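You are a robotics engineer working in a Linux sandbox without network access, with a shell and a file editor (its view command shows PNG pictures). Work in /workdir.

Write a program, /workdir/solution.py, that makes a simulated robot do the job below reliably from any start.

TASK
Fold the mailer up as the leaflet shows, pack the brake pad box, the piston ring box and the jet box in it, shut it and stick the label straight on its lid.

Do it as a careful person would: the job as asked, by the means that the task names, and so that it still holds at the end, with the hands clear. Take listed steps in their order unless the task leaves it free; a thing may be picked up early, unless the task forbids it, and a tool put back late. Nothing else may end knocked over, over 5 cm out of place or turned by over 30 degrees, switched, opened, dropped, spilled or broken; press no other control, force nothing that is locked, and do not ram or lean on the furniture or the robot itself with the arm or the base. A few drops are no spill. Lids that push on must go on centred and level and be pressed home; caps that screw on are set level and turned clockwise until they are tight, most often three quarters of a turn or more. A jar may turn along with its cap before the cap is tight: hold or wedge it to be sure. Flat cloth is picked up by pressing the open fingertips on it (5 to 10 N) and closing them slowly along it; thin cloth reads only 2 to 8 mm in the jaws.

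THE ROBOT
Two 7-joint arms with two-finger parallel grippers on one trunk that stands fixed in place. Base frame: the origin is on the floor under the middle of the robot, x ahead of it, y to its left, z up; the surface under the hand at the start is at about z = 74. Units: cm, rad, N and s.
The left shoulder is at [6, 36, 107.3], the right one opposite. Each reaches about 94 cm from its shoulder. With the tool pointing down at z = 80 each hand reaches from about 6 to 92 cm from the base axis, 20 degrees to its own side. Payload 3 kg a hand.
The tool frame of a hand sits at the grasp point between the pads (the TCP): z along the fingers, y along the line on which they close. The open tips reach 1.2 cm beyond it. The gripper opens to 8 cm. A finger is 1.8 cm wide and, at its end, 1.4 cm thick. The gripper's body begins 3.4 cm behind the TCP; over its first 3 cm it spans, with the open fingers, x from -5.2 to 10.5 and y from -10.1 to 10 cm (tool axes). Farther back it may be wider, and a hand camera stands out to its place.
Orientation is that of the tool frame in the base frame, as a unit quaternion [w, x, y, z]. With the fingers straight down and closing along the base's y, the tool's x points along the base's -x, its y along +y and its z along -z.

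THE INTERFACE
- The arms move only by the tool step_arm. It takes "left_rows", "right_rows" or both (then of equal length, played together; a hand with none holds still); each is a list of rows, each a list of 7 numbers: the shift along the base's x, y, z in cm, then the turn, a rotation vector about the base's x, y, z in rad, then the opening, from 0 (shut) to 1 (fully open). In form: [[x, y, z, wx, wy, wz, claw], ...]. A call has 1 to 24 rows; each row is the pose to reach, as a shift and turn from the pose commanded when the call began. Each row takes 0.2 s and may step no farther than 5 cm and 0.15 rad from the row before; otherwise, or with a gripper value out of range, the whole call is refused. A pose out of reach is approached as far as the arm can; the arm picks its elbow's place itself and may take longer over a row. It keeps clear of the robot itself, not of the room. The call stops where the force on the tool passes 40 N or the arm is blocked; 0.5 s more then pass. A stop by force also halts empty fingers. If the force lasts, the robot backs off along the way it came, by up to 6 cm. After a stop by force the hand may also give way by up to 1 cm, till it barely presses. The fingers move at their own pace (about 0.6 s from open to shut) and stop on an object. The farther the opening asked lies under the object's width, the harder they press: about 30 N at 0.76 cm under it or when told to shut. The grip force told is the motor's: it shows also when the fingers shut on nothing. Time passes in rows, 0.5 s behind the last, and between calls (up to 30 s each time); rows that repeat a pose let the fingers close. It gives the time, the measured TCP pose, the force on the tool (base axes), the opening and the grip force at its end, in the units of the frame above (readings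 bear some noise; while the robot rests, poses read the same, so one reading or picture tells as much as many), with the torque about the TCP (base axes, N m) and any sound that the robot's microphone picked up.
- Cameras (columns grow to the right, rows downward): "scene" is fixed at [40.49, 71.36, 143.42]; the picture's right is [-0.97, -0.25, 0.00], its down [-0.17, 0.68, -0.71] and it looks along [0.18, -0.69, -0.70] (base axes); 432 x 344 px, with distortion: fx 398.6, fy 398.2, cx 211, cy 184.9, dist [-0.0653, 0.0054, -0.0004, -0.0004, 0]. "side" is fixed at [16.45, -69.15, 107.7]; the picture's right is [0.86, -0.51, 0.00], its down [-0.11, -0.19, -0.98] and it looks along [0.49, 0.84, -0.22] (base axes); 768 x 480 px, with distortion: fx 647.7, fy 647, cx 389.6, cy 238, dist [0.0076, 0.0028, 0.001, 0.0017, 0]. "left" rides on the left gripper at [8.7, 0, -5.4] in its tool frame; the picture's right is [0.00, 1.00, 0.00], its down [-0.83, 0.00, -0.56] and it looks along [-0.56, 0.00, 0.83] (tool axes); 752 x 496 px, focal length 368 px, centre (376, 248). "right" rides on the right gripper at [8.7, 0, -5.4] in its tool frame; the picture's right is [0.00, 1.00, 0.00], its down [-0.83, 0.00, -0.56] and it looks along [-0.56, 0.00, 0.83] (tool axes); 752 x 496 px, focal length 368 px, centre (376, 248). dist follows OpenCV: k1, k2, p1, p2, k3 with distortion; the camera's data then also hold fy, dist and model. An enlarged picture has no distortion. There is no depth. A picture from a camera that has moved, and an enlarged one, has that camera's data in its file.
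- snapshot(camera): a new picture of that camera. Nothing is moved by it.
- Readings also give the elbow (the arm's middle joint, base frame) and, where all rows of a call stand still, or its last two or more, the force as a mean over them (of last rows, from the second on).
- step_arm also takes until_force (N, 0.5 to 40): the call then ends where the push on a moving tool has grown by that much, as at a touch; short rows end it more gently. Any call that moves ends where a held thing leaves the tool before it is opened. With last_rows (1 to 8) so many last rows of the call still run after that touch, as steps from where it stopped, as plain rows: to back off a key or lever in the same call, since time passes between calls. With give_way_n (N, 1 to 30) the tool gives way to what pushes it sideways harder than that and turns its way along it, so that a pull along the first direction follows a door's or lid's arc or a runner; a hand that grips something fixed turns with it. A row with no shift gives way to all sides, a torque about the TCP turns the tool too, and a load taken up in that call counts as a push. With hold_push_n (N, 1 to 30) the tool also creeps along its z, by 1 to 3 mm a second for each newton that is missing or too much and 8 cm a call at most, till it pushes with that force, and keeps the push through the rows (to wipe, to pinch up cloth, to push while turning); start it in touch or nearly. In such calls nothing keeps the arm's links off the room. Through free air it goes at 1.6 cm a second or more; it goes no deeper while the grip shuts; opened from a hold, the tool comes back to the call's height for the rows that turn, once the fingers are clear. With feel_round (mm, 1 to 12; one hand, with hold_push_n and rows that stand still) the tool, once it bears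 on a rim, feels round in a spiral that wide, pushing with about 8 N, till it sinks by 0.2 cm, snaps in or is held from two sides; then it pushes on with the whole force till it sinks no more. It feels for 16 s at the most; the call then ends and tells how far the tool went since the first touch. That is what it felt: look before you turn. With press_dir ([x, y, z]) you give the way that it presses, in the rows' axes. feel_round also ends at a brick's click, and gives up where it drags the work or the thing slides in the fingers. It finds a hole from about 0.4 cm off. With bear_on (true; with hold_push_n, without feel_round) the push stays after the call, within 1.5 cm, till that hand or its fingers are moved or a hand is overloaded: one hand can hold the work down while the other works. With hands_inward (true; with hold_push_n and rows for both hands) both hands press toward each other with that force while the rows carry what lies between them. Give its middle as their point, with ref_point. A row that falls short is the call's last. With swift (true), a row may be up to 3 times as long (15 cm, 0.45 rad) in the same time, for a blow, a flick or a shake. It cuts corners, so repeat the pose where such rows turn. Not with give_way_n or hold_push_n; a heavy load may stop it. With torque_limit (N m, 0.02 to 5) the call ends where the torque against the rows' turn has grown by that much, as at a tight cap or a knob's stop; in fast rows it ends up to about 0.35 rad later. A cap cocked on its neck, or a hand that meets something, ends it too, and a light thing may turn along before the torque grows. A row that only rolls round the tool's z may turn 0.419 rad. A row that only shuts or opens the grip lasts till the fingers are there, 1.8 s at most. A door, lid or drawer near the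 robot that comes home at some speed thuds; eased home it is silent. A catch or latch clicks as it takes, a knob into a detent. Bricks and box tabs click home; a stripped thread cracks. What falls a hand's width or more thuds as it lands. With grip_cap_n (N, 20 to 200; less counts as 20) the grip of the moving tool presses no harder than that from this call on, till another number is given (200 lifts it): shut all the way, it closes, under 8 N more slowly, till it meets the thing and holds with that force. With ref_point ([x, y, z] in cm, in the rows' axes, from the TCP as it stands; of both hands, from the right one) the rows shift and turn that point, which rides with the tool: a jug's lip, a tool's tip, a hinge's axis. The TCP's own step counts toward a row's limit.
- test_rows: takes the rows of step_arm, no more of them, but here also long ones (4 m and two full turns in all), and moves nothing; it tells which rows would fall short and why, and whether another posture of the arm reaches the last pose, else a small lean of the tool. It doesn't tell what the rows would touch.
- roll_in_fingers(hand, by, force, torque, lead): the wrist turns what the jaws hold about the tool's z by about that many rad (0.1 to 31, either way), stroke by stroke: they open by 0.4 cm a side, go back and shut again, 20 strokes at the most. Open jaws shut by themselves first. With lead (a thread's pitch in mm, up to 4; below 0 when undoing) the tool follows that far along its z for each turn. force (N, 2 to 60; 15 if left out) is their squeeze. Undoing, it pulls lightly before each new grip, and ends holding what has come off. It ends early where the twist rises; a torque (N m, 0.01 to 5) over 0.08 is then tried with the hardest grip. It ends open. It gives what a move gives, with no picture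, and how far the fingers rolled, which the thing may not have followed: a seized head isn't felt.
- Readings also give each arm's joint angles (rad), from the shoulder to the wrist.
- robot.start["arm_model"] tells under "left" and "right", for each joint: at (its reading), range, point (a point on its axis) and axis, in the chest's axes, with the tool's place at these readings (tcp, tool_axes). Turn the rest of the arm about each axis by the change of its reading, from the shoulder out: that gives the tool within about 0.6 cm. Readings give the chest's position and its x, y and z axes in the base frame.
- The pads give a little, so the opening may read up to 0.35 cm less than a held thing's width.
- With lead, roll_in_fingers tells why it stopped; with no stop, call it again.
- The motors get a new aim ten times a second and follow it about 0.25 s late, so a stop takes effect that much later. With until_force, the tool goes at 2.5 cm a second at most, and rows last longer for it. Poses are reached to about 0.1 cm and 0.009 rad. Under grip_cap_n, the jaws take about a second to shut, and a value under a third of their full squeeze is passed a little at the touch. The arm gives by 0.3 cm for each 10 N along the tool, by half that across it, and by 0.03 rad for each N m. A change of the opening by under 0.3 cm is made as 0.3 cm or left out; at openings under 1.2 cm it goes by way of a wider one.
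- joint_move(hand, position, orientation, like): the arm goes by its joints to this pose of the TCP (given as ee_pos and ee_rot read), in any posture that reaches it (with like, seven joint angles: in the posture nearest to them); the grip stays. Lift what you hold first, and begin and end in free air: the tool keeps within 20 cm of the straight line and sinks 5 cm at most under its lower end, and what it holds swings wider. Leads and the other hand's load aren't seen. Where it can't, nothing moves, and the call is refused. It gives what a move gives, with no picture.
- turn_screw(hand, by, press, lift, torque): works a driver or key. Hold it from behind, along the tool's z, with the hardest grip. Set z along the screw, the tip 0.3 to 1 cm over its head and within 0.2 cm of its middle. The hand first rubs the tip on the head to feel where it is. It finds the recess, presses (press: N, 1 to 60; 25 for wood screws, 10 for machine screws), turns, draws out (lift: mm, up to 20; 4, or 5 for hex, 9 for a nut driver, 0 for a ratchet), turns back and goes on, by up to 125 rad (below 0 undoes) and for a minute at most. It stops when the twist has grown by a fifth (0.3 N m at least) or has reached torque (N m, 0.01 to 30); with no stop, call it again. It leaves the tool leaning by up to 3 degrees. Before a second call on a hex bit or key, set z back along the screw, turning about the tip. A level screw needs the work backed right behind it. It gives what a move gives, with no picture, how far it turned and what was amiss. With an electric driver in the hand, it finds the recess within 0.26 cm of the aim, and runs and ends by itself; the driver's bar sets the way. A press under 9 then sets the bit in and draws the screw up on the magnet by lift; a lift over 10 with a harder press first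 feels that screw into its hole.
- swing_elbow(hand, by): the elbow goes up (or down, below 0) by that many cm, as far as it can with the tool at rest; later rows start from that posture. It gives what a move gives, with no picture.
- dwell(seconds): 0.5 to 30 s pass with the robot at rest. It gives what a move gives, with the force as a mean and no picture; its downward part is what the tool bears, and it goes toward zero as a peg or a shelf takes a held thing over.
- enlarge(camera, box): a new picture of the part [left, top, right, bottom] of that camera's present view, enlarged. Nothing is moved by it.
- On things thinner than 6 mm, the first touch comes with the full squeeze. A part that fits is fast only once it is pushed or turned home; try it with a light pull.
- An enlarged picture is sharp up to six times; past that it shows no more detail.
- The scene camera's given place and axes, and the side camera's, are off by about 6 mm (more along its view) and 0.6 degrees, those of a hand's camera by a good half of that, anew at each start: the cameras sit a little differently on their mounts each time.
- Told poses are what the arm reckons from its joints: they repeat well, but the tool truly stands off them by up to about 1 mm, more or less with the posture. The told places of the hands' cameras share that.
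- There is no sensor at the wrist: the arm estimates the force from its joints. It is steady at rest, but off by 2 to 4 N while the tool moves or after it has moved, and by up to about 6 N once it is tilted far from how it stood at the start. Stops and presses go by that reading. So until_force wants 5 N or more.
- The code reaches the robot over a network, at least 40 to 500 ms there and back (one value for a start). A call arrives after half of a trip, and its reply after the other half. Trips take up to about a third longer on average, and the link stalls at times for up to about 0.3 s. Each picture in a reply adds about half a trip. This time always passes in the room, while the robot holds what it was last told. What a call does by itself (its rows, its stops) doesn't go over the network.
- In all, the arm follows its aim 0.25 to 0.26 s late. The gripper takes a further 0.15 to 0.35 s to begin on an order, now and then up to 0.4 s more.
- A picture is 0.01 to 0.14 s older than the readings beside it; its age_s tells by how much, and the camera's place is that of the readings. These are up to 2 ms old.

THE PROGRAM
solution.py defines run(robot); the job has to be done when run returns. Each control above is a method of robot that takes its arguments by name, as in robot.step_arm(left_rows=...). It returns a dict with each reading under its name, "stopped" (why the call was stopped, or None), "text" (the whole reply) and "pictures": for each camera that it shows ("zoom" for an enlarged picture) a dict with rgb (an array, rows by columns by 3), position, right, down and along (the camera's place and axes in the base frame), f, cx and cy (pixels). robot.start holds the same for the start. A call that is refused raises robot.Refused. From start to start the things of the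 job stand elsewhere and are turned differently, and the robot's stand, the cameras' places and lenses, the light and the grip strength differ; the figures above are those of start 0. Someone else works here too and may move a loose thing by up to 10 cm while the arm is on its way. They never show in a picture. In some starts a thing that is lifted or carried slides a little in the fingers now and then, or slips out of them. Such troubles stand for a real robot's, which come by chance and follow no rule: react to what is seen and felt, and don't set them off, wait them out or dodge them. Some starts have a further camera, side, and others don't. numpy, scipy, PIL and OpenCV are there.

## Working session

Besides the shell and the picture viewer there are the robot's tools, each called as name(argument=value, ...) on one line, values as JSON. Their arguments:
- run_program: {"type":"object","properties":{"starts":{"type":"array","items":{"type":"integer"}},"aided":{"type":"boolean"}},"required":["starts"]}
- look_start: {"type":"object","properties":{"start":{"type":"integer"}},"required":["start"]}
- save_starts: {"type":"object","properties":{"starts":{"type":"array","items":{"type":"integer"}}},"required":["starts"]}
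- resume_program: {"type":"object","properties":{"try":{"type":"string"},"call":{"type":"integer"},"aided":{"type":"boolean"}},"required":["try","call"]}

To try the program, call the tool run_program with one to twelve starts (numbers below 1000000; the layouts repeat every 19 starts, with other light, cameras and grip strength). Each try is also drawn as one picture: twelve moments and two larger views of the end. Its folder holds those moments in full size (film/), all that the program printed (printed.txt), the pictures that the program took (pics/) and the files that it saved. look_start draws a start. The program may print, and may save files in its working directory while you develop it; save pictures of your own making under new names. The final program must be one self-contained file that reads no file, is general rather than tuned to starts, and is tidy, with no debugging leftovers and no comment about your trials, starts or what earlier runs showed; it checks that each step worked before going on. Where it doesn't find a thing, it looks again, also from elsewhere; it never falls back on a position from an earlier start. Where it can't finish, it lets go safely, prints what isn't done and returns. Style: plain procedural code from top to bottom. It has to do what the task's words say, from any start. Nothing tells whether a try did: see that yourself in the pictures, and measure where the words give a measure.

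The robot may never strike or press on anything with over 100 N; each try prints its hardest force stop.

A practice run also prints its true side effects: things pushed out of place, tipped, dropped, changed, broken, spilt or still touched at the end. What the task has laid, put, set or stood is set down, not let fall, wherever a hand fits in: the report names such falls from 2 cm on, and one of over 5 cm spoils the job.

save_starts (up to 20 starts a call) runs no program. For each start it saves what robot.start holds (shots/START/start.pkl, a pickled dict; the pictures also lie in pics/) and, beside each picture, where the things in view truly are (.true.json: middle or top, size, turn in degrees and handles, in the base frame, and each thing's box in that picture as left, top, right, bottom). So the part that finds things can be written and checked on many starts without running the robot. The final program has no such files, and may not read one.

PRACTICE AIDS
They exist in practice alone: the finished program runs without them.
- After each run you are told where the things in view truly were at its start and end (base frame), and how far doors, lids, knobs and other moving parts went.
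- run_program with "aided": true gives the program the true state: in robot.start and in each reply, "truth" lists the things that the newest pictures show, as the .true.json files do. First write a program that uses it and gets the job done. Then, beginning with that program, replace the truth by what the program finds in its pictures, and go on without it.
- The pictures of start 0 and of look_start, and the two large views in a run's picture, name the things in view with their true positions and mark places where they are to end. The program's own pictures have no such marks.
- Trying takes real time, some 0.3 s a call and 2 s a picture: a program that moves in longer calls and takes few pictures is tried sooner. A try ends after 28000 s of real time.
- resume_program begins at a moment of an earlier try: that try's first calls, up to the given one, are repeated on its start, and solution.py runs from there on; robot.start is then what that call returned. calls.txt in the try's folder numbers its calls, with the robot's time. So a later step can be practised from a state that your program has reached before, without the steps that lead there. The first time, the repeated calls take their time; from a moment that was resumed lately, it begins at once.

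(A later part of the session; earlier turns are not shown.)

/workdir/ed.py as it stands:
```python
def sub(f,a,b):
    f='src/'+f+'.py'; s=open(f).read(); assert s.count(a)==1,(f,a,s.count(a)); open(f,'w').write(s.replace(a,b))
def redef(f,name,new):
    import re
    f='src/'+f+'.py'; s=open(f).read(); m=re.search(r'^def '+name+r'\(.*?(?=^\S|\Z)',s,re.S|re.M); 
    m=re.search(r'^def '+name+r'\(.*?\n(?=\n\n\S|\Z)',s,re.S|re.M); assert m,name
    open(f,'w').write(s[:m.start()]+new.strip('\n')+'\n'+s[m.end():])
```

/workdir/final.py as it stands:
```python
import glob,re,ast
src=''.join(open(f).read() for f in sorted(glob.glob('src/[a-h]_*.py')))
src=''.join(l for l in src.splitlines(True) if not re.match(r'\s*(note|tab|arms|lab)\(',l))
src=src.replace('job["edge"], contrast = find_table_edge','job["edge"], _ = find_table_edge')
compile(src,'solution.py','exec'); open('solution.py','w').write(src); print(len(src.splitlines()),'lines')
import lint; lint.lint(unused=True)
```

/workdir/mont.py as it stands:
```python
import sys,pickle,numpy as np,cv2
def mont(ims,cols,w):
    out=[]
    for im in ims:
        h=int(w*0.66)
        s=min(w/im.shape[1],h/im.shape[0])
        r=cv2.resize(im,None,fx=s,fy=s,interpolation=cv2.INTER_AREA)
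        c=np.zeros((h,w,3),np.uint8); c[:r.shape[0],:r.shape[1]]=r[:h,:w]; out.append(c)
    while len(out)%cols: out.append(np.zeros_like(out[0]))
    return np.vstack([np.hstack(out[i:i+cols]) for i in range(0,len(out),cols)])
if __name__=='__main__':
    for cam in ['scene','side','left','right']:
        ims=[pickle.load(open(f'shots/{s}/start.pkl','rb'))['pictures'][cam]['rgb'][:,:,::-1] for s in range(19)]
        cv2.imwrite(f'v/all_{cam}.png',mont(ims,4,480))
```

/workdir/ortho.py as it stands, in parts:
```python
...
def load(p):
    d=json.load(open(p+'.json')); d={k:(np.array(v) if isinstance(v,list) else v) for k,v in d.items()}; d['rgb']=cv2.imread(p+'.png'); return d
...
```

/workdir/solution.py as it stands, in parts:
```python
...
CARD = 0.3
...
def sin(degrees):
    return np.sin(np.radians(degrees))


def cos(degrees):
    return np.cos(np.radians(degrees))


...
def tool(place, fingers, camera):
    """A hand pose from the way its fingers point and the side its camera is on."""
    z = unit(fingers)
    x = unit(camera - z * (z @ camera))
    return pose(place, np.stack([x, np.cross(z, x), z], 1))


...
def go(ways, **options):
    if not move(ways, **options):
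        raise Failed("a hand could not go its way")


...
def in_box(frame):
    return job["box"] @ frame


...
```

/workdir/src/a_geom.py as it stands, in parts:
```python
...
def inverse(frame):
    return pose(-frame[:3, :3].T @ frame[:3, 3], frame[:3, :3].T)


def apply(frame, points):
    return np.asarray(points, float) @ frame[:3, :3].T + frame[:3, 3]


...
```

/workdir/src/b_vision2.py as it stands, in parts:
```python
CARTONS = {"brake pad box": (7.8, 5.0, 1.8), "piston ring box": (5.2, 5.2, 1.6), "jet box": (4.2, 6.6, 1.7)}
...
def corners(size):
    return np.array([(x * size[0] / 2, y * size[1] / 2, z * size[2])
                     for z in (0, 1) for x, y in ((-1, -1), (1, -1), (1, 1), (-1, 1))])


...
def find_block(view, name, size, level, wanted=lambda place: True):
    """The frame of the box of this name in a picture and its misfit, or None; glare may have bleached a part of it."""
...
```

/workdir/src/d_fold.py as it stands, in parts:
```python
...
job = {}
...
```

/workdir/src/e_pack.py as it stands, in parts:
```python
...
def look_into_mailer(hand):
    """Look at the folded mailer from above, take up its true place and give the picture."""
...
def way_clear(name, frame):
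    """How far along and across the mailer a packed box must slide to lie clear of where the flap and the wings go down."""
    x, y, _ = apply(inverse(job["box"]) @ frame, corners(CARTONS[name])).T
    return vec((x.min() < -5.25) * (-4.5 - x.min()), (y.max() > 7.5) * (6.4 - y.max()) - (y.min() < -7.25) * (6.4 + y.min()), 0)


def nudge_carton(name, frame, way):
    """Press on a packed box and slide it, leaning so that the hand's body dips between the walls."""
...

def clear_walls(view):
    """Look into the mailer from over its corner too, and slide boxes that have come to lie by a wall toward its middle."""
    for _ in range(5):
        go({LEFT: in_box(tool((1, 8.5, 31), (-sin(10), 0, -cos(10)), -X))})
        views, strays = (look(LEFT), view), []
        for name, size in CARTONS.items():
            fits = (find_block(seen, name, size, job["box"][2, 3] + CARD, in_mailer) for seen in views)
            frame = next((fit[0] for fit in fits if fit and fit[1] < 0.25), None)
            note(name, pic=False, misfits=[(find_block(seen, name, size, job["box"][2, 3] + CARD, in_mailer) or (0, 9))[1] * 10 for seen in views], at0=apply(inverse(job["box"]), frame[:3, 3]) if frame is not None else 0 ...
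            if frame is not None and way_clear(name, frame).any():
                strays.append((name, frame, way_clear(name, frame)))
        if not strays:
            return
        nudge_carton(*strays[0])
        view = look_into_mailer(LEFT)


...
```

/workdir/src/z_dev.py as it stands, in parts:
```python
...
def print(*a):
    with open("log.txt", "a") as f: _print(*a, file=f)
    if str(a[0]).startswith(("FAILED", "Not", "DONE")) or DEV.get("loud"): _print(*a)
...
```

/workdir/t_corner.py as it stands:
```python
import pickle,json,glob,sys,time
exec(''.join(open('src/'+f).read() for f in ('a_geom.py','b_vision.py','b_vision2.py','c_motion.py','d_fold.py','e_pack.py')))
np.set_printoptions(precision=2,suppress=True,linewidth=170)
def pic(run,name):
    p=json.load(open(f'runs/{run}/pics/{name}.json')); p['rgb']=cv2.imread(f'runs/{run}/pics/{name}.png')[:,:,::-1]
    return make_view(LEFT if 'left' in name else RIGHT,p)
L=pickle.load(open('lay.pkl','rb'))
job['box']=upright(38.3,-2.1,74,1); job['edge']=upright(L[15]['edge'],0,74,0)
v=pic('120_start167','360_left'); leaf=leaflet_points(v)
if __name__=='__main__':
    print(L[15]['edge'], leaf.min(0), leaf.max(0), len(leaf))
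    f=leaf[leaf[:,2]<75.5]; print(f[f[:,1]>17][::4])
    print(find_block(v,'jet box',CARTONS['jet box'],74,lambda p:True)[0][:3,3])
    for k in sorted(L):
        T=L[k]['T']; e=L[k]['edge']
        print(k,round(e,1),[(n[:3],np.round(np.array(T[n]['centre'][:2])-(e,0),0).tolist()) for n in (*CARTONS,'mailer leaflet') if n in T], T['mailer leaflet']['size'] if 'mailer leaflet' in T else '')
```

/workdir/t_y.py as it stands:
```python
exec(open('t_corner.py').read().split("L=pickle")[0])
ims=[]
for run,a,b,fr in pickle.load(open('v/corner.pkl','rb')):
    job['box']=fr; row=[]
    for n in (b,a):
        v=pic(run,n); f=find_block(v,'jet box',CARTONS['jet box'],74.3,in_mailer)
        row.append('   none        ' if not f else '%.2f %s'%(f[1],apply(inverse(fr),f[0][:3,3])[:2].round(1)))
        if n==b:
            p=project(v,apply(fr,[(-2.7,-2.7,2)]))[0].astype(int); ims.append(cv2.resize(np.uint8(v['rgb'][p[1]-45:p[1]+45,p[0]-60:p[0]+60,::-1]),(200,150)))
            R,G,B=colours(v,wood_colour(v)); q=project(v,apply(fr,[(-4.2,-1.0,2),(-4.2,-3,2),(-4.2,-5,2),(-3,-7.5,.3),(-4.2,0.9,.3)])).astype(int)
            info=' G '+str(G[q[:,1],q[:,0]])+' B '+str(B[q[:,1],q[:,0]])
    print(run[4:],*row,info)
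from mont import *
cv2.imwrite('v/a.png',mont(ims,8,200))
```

```bash
cd /workdir && python3 t_y.py | cut -c1-150; grep -n "def colour_mask" -A22 src/b_vision*.py; grep -n "def find_block" -A50 src/b_vision*.py
```

```text
start152 0.20 [-0.1 -3. ] 0.09 [-1.9 -2.8]  G [ 0.01  0.16  0.23 -0.07 -0.05] B [ 0.48  0.57  0.47 -0.02  0.02]
start153 0.23 [-2.1 -3. ] 0.10 [-2.  -2.9]  G [ 0.13  0.41  0.5  -0.02 -0.03] B [ 0.68  0.76  0.56 -0.15 -0.02]
start154 0.29 [-0.2 -3.1] 0.10 [-2.  -2.7]  G [ 0.08  0.32  0.45 -0.06 -0.05] B [ 0.37  0.81  0.7  -0.11 -0.05]
start155 0.24 [-2.  -2.9] 0.10 [-2.  -2.7]  G [ 0.05  0.32  0.64 -0.03 -0.02] B [ 0.34  0.63  0.5  -0.24 -0.11]
start156 0.30 [-0.5 -3.1] 0.11 [-2.2 -2.9]  G [ 0.03  0.2   0.3  -0.04 -0.04] B [1.06 0.99 0.89 0.02 0.15]
start157 0.24 [-2.1 -3. ] 0.09 [-2.  -2.8]  G [ 0.1   0.39  0.66 -0.02 -0.02] B [ 0.79  0.77  0.55 -0.19 -0.12]
start158 0.20 [-2.  -2.9] 0.10 [-1.9 -2.8]  G [ 0.07  0.31  0.39 -0.04 -0.05] B [ 0.6   0.71  0.63 -0.01 -0.02]
start159 0.26 [-2.  -3.3] 0.08 [-2.1 -3.1]  G [ 0.17  0.26  0.48 -0.04 -0.05] B [ 0.36  0.62  0.63 -0.24 -0.13]
start160 0.30 [ 0.  -3.3] 0.08 [-2.1 -2.9]  G [-0.01  0.24  0.34 -0.04 -0.05] B [ 0.75  0.84  0.69 -0.15 -0.06]
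start161 0.27 [-2.1 -2.9] 0.09 [-2.2 -2.8]  G [ 0.29  0.39  0.51 -0.03 -0.04] B [ 0.88  0.83  0.75 -0.17 -0.15]
start162 0.26 [-1.9 -3.6] 0.08 [-1.9 -3.2]  G [ 0.17  0.27  0.43  0.   -0.01] B [ 0.74  0.59  0.38 -0.24 -0.19]
start163 0.15 [-2. -3.] 0.08 [-1.9 -2.9]  G [ 0.33  0.48  0.56 -0.04 -0.03] B [ 0.74  0.54  0.57 -0.09 -0.07]
start164 0.24 [-2.  -3.3] 0.12 [-2.1 -3.3]  G [ 0.18  0.32  0.46 -0.03 -0.03] B [ 0.74  0.63  0.55 -0.14 -0.03]
start165 0.30 [-2.1 -3.1] 0.12 [-1.9 -2.8]  G [ 0.09  0.3   0.48 -0.02 -0.04] B [ 0.86  0.8   0.71 -0.19 -0.11]
start166 0.21 [-1.8 -3. ] 0.09 [-2.  -2.9]  G [ 0.13  0.57  0.58 -0.04 -0.05] B [-0.14 -0.16 -0.21 -0.14 -0.04]
start169 0.16 [-2.1 -3. ] 0.09 [-2.  -2.7]  G [ 0.23  0.36  0.55 -0.    0.01] B [ 0.19  0.64  0.54 -0.32 -0.18]
start170 0.19 [-2.1 -3. ] 0.08 [-2.  -2.8]  G [ 0.14  0.4   0.52  0.03 -0.  ] B [ 0.44  0.73  0.5  -0.27 -0.16]
start167 0.59 [-2.7 -2.7] 0.28 [-2.7 -2.7]  G [-0.28  0.11  0.04 -0.03 -0.06] B [ 1.2   0.94  0.62 -0.21 -0.09]
start146 0.23 [-3.2 -4.7] 0.17 [-2.9 -4.4]  G [ 0.62  0.22  0.3  -0.28  0.01] B [0.26 0.82 0.6  0.48 0.35]
start146 0.26 [-3.3 -4.8] 0.17 [-3.  -4.4]  G [ 0.72  0.25  0.29 -0.29 -0.02] B [0.2  0.79 0.61 0.76 0.37]
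start146 0.43 [-3.3 -4.8] 0.17 [-3.  -4.4]  G [ 0.85  0.21  0.29 -0.29 -0.02] B [-0.14  0.86  0.66  0.65  0.28]
start146 0.38 [-3.3 -3.8] 0.17 [-3.  -3.4]  G [-0.12  0.12  0.4   0.33 -0.03] B [0.67 0.61 0.78 0.2  0.15]
start146 0.18 [-3.4 -3.7] 0.15 [-3.  -3.4]  G [-0.13  0.17  0.38  0.37 -0.03] B [0.64 0.54 0.81 0.3  0.2 ]
start146 0.17 [-3.4 -3.7] 0.15 [-3.  -3.4]  G [-0.14  0.07  0.46  0.25 -0.04] B [0.7  0.56 0.79 0.37 0.22]
start146 0.25 [-2.2 -3.6] 0.07 [-2.2 -3.4]  G [ 0.08  0.33  0.4   0.28 -0.03] B [0.96 0.89 0.73 0.1  0.2 ]
start146 0.25 [-2.2 -2.8] 0.07 [-2.2 -2.5]  G [ 0.08  0.39  0.48 -0.03 -0.  ] B [0.72 0.9  0.74 0.   0.04]
src/b_vision2.py:41:def colour_mask(view, name, scale):
src/b_vision2.py-42-    redder, greener, brighter = colours(view, wood_colour(view))
src/b_vision2.py-43-    if name == "brake pad box":
src/b_vision2.py-44-        return (redder > 0.32) & (greener < -0.1)
src/b_vision2.py-45-    if name == "jet box":
src/b_vision2.py-46-        deep = cv2.medianBlur(np.uint8((greener > 0.4) & (brighter > 0) & (redder < 0.2)), 3)
src/b_vision2.py-47-        return (deep > 0) | (greener > 0.17) & (brighter > 0.8) & (redder < 0.1) & (cv2.dilate(deep, disc(3 * scale)) > 0)
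src/b_vision2.py-48-    deep = cv2.morphologyEx(np.uint8(redder + greener < -1.15), cv2.MORPH_OPEN, disc(3))
src/b_vision2.py-49-    return (redder + greener < -0.8) & (cv2.dilate(deep, disc(5 * scale)) > 0)
src/b_vision2.py-50-
src/b_vision2.py-51-
src/b_vision2.py-52-def fit_block(view, blob, size, level):
src/b_vision2.py-53-    """Fit a block that stands at this level to the outline of a blob; its frame and the misfit in cm."""
src/b_vision2.py-54-    ways = np.array([(cos(a), sin(a)) for a in range(0, 360, 10)])
src/b_vision2.py-55-    reach = (blob @ ways.T).max(0)
src/b_vision2.py-56-    middle = on_level(view, (blob.max(0) + blob.min(0)) / 2, level + size[2] / 2)
src/b_vision2.py-57-    scale = view["f"] / np.linalg.norm(middle - view["told"][:3, 3])
src/b_vision2.py-58-
src/b_vision2.py-59-    def misses(n):
src/b_vision2.py-60-        pixels = project(view, apply(upright(n[0], n[1], level, n[2]), corners(size)))
src/b_vision2.py-61-        return np.append((pixels @ ways.T).max(0) + n[3] - reach, n[3])
src/b_vision2.py-62-
src/b_vision2.py-63-    best = min((least_squares(misses, (*middle[:2], yaw, 0), loss="soft_l1", x_scale=(1, 1, 10, 1), max_nfev=25)
src/b_vision2.py:68:def find_block(view, name, size, level, wanted=lambda place: True):
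src/b_vision2.py-69-    """The frame of the box of this name in a picture and its misfit, or None; glare may have bleached a part of it."""
src/b_vision2.py-70-    scale = view["f"] / (view["told"][2, 3] - level)
src/b_vision2.py-71-    coloured = cv2.medianBlur(np.uint8(colour_mask(view, name, scale)), 3)
src/b_vision2.py-72-    _, greener, brighter = colours(view, wood_colour(view))
src/b_vision2.py-73-    near = cv2.distanceTransform(1 - coloured, cv2.DIST_L2, 3) < 4 * scale
src/b_vision2.py-74-    bleached = near & (brighter > np.where(greener < -0.15, 0.4, 1.0))
src/b_vision2.py-75-    found = []
src/b_vision2.py-76-    for mask in (coloured, coloured | bleached):
src/b_vision2.py-77-        mask = cv2.morphologyEx(mask, cv2.MORPH_CLOSE, disc(0.7 * scale))
src/b_vision2.py-78-        for line in cv2.findContours(mask, cv2.RETR_EXTERNAL, cv2.CHAIN_APPROX_NONE)[0]:
src/b_vision2.py-79-            blob = cv2.convexHull(line)[:, 0].astype(float)
src/b_vision2.py-80-            flat = on_level(view, blob, level + size[2])
src/b_vision2.py-81-            area = cv2.contourArea(np.float32(flat[:, :2]))
src/b_vision2.py-82-            tinted = coloured[cv2.fillConvexPoly(np.zeros_like(mask), np.int32(blob), 1) > 0].mean()
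src/b_vision2.py-83-            sized = 0.6 * size[0] * size[1] < area < 2.5 * np.prod(size) / min(size)
src/b_vision2.py-84-            if len(blob) > 3 and sized and tinted > 0.2 and wanted(flat.mean(0)):
src/b_vision2.py-85-                found.append(fit_block(view, blob, size, level))
src/b_vision2.py-86-    return min(found, key=lambda fit: fit[1], default=None)
src/b_vision2.py-87-
src/b_vision2.py-88-
src/b_vision2.py-89-LABEL_OUTLINE = edge_points([corners(LABEL)[[0, 1, 2, 3, 0], :2]], 0.0, 0.25)
src/b_vision2.py-90-
src/b_vision2.py-91-
src/b_vision2.py-92-def find_label(view, level, window, yaws=range(-60, 61, 4)):
src/b_vision2.py-93-    """The frame of the label at this level, x along it, and the share of its outline that was found."""
src/b_vision2.py-94-    frame, _ = search_outline([view], LABEL_OUTLINE, level, window, 0.2, yaws)
src/b_vision2.py-95-    frame, share = fit_flat([view], frame, LABEL_OUTLINE, (4, 3, 2), 0.02)
src/b_vision2.py-96-    return frame, share * in_sight(view, project(view, apply(frame, LABEL_OUTLINE[0]))).mean()
src/b_vision2.py-97-
src/b_vision2.py-98-
src/b_vision2.py-99-RIM = 7.45
src/b_vision2.py-100-RIM_OUTLINE = edge_points([corners((12.1, 0.9, 0))[[0, 1, 2, 3, 0], :2] + (0, 9.53 * side) for side in (LEFT, RIGHT)], RIM, 0.4)
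src/b_vision2.py-101-FOOT_OUTLINE = edge_points([np.array([(-HALF_DEPTH - 0.15, 9.5), (-HALF_DEPTH - 0.15, -9.5)])], 0.1)
src/b_vision2.py-102-
src/b_vision2.py-103-
src/b_vision2.py-104-def fit_mailer(view, frame):
src/b_vision2.py-105-    """Fit the folded mailer to the tops of its side walls and the foot of its front wall."""
src/b_vision2.py-106-    points, ways = (np.vstack(parts) for parts in zip(RIM_OUTLINE, FOOT_OUTLINE))
src/b_vision2.py-107-
src/b_vision2.py-108-    def model(n, view):
src/b_vision2.py-109-        place = frame @ upright(n[0], n[1], 0, n[2])
src/b_vision2.py-110-        return project(view, apply(place, points)), project(view, apply(place, points + 0.1 * ways)), points[:, 2] < 1
src/b_vision2.py-111-
src/b_vision2.py-112-    n, share = fit_edges([view], model, (0, 0, 0), (1, 1, 4), (7, 5, 3, 2))
src/b_vision2.py-113-    return frame @ upright(n[0], n[1], 0, n[2]), share
src/b_vision2.py-114-
src/b_vision2.py-115-
src/b_vision2.py-116-def find_mailer(view, frame, reach):
src/b_vision2.py-117-    """Search for the folded mailer within this reach of where it was."""
src/b_vision2.py-118-    window = [(middle - reach - 14, middle + reach + 14) for middle in frame[:2, 3]]
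```

```bash
cd /workdir && cat > t_z.py <<'EOF'
exec(open('t_corner.py').read().split("L=pickle")[0])
print(CARTONS)
for run,a,b,fr in pickle.load(open('v/corner.pkl','rb')):
    job['box']=fr; row=[]
    for name,size in CARTONS.items():
        for n in (b,a):
            v=pic(run,n); f=find_block(v,name,size,74.3,in_mailer)
            if not f: row.append('  none       '); continue
            x,y,_=apply(inverse(fr)@f[0],corners(size)).T
            row.append('%.2f %4.1f %4.1f%s'%(f[1],x.min(),y.min() if name!='brake pad box' else y.max(),'*' if way_clear(name,f[0]).any() else ' '))
        row.append('|')
    print(run[9:],*row)
EOF
python3 t_z.py
```

```text
{'brake pad box': (7.8, 5.0, 1.8), 'piston ring box': (5.2, 5.2, 1.6), 'jet box': (4.2, 6.6, 1.7)}
152 0.12 -3.4  6.5  0.09 -3.4  6.6  | 0.09  0.1 -6.0  0.12  0.3 -5.8  | 0.20 -3.4 -5.2  0.09 -4.1 -6.1  |
153 0.20 -3.6  6.1  0.10 -3.6  6.1  | 0.11 -0.1 -6.1  0.13  0.1 -6.1  | 0.23 -4.5 -6.5  0.10 -4.2 -6.3  |
154 0.14 -3.4  6.1  0.07 -3.5  6.2  | 0.10 -0.0 -5.9  0.12  0.1 -5.9  | 0.29 -3.6 -5.3  0.10 -4.2 -6.1  |
155 0.17 -3.5  6.2  0.07 -3.6  6.3  | 0.10 -0.1 -5.8  0.12  0.1 -5.8  | 0.24 -4.4 -6.4  0.10 -4.2 -6.1  |
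156 0.08 -3.6  6.2  0.09 -3.8  6.3  | 0.10 -0.2 -6.0  0.13 -0.2 -6.0  | 0.30 -3.9 -5.3  0.11 -4.3 -6.2  |
157 0.21 -3.5  6.7  0.09 -3.5  6.8  | 0.09 -0.0 -5.9  0.13  0.1 -5.9  | 0.24 -4.4 -6.4  0.09 -4.2 -6.1  |
158 0.07 -3.5  6.7  0.09 -3.4  6.8  | 0.10  0.1 -6.0  0.14  0.2 -6.0  | 0.20 -4.3 -6.3  0.10 -4.1 -6.1  |
159 0.16 -3.1  5.8  0.09 -3.5  5.8  | 0.10  0.1 -5.9  0.13  0.0 -5.9  | 0.26 -4.4 -6.8  0.08 -4.3 -6.5  |
160 0.09 -3.6  6.2  0.09 -3.6  6.3  | 0.08  0.0 -6.1  0.10  0.2 -6.0  | 0.30 -3.3 -5.5  0.08 -4.3 -6.3  |
161 0.05 -3.5  6.2  0.10 -3.5  6.3  | 0.10 -0.1 -5.9  0.12  0.1 -5.9  | 0.27 -4.4 -6.4  0.09 -4.3 -6.1  |
162 0.16 -3.2  6.1  0.09 -3.5  6.4  | 0.09  0.1 -6.4  0.13  0.3 -6.3  | 0.26 -4.3 -7.1  0.08 -4.1 -6.6  |
163 0.09 -3.5  6.2  0.07 -3.4  6.3  | 0.09  0.2 -6.1  0.12  0.4 -5.9  | 0.15 -4.3 -6.4  0.08 -4.0 -6.2  |
164 0.10 -3.6  6.0  0.09 -3.8  6.0  | 0.10 -0.1 -5.9  0.12 -0.1 -6.0  | 0.24 -4.3 -6.7  0.12 -4.3 -6.7  |
165 0.07 -3.5  6.5  0.08 -3.4  6.5  | 0.09  0.0 -5.8  0.14  0.2 -5.8  | 0.30 -4.4 -6.6  0.12 -4.0 -6.1  |
166 0.27 -3.5  5.7  0.11 -3.8  5.8  | 0.10  0.2 -5.8  0.13  0.1 -5.8  | 0.21 -4.1 -6.4  0.09 -4.2 -6.3  |
169 0.08 -3.3  6.1  0.10 -3.3  6.2  | 0.10  0.1 -6.3  0.11  0.4 -6.1  | 0.16 -4.4 -6.4  0.09 -4.2 -6.1  |
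170 0.06 -3.8  6.5  0.09 -3.6  6.5  | 0.10 -0.0 -5.7  0.12  0.1 -5.8  | 0.19 -4.4 -6.4  0.08 -4.2 -6.2  |
167 0.08 -3.3  6.0  0.09 -3.4  6.2  | 0.06 -0.2 -5.8  0.06 -0.3 -5.8  | 0.59 -5.2 -6.2  0.28 -5.1 -6.1  |
146 0.05 -3.6  8.2* 0.10 -3.4  8.3* | 0.06 -0.2 -5.9  0.06 -0.1 -5.8  | 0.23 -5.6 -8.2* 0.17 -5.1 -7.7* |
146 0.10 -3.5  7.9* 0.10 -3.4  7.9* | 0.07 -0.2 -5.9  0.05 -0.2 -5.8  | 0.26 -5.6 -8.2* 0.17 -5.1 -7.7* |
146 0.11 -3.4  6.8  0.09 -3.3  6.8  | 0.05 -0.2 -5.9  0.06 -0.2 -5.8  | 0.43 -5.7 -8.2* 0.17 -5.1 -7.7* |
146 0.10 -3.5  6.8  0.09 -3.4  6.9  | 0.07 -0.2 -5.9  0.06 -0.2 -5.8  | 0.38 -5.6 -7.2* 0.17 -5.1 -6.7  |
146 0.10 -3.4  6.9  0.08 -3.3  6.9  | 0.07 -0.2 -8.4* 0.05 -0.1 -8.3* | 0.18 -5.7 -7.2* 0.15 -5.1 -6.7  |
146 0.08 -3.4  6.8  0.08 -3.3  6.9  | 0.06 -0.1 -6.1  0.06 -0.1 -5.9  | 0.17 -5.7 -7.2* 0.15 -5.1 -6.7  |
146 0.13 -3.1  6.9  0.09 -3.4  6.9  | 0.09 -0.0 -6.0  0.13  0.2 -6.0  | 0.25 -4.5 -7.0  0.07 -4.3 -6.7  |
146 0.08 -3.4  6.8  0.15 -3.4  6.9  | 0.08 -0.0 -6.1  0.12  0.1 -6.0  | 0.25 -4.5 -6.2  0.07 -4.3 -5.9  |
```

```bash
cd /workdir && cat > /tmp/e.py <<'EOF'
exec(open('ed.py').read())
sub('e_pack','(x.min() < -5.25) * (-4.5 - x.min())','(x.min() < -5.0) * (-4.4 - x.min())')
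redef('e_pack','clear_walls','''def clear_walls(view):
    """Look into the mailer from over its corner too, and slide boxes that have come to lie by a wall toward its middle."""
    for _ in range(5):
        go({LEFT: in_box(tool((1, 8.5, 31), (-sin(10), 0, -cos(10)), -X))})
        fits = [(name, find_block(seen, name, size, job["box"][2, 3] + CARD, in_mailer))
                for seen in (look(LEFT), view) for name, size in CARTONS.items()]
        ways = [(name, fit[0], way_clear(name, fit[0])) for name, fit in fits if fit and fit[1] < 0.3]
        strays = [stray for stray in ways if stray[2].any()]
        if not strays:
            return
        nudge_carton(*strays[0])
        view = look_into_mailer(LEFT)
''')
EOF
python3 /tmp/e.py && python3 t_z.py | grep '\*' ; grep -n "def clear_walls" -A14 src/e_pack.py; python3 final.py && cp solution.py bak/final_128.py && cp -r src bak/src_128 && awk 'length>140' solution.py | wc -l && grep -n "DEV\|note(\|truth" solution.py
```

```text
167 0.08 -3.3  6.0  0.09 -3.4  6.2  | 0.06 -0.2 -5.8  0.06 -0.3 -5.8  | 0.59 -5.2 -6.2* 0.28 -5.1 -6.1* |
146 0.05 -3.6  8.2* 0.10 -3.4  8.3* | 0.06 -0.2 -5.9  0.06 -0.1 -5.8  | 0.23 -5.6 -8.2* 0.17 -5.1 -7.7* |
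146 0.10 -3.5  7.9* 0.10 -3.4  7.9* | 0.07 -0.2 -5.9  0.05 -0.2 -5.8  | 0.26 -5.6 -8.2* 0.17 -5.1 -7.7* |
146 0.11 -3.4  6.8  0.09 -3.3  6.8  | 0.05 -0.2 -5.9  0.06 -0.2 -5.8  | 0.43 -5.7 -8.2* 0.17 -5.1 -7.7* |
146 0.10 -3.5  6.8  0.09 -3.4  6.9  | 0.07 -0.2 -5.9  0.06 -0.2 -5.8  | 0.38 -5.6 -7.2* 0.17 -5.1 -6.7* |
146 0.10 -3.4  6.9  0.08 -3.3  6.9  | 0.07 -0.2 -8.4* 0.05 -0.1 -8.3* | 0.18 -5.7 -7.2* 0.15 -5.1 -6.7* |
146 0.08 -3.4  6.8  0.08 -3.3  6.9  | 0.06 -0.1 -6.1  0.06 -0.1 -5.9  | 0.17 -5.7 -7.2* 0.15 -5.1 -6.7* |
284:def clear_walls(view):
285-    """Look into the mailer from over its corner too, and slide boxes that have come to lie by a wall toward its middle."""
286-    for _ in range(5):
287-        go({LEFT: in_box(tool((1, 8.5, 31), (-sin(10), 0, -cos(10)), -X))})
288-        fits = [(name, find_block(seen, name, size, job["box"][2, 3] + CARD, in_mailer))
289-                for seen in (look(LEFT), view) for name, size in CARTONS.items()]
290-        ways = [(name, fit[0], way_clear(name, fit[0])) for name, fit in fits if fit and fit[1] < 0.3]
291-        strays = [stray for stray in ways if stray[2].any()]
292-        if not strays:
293-            return
294-        nudge_carton(*strays[0])
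295-        view = look_into_mailer(LEFT)
296-
297-
298-def make_room():
1883 lines
unused: ['run']
0
```

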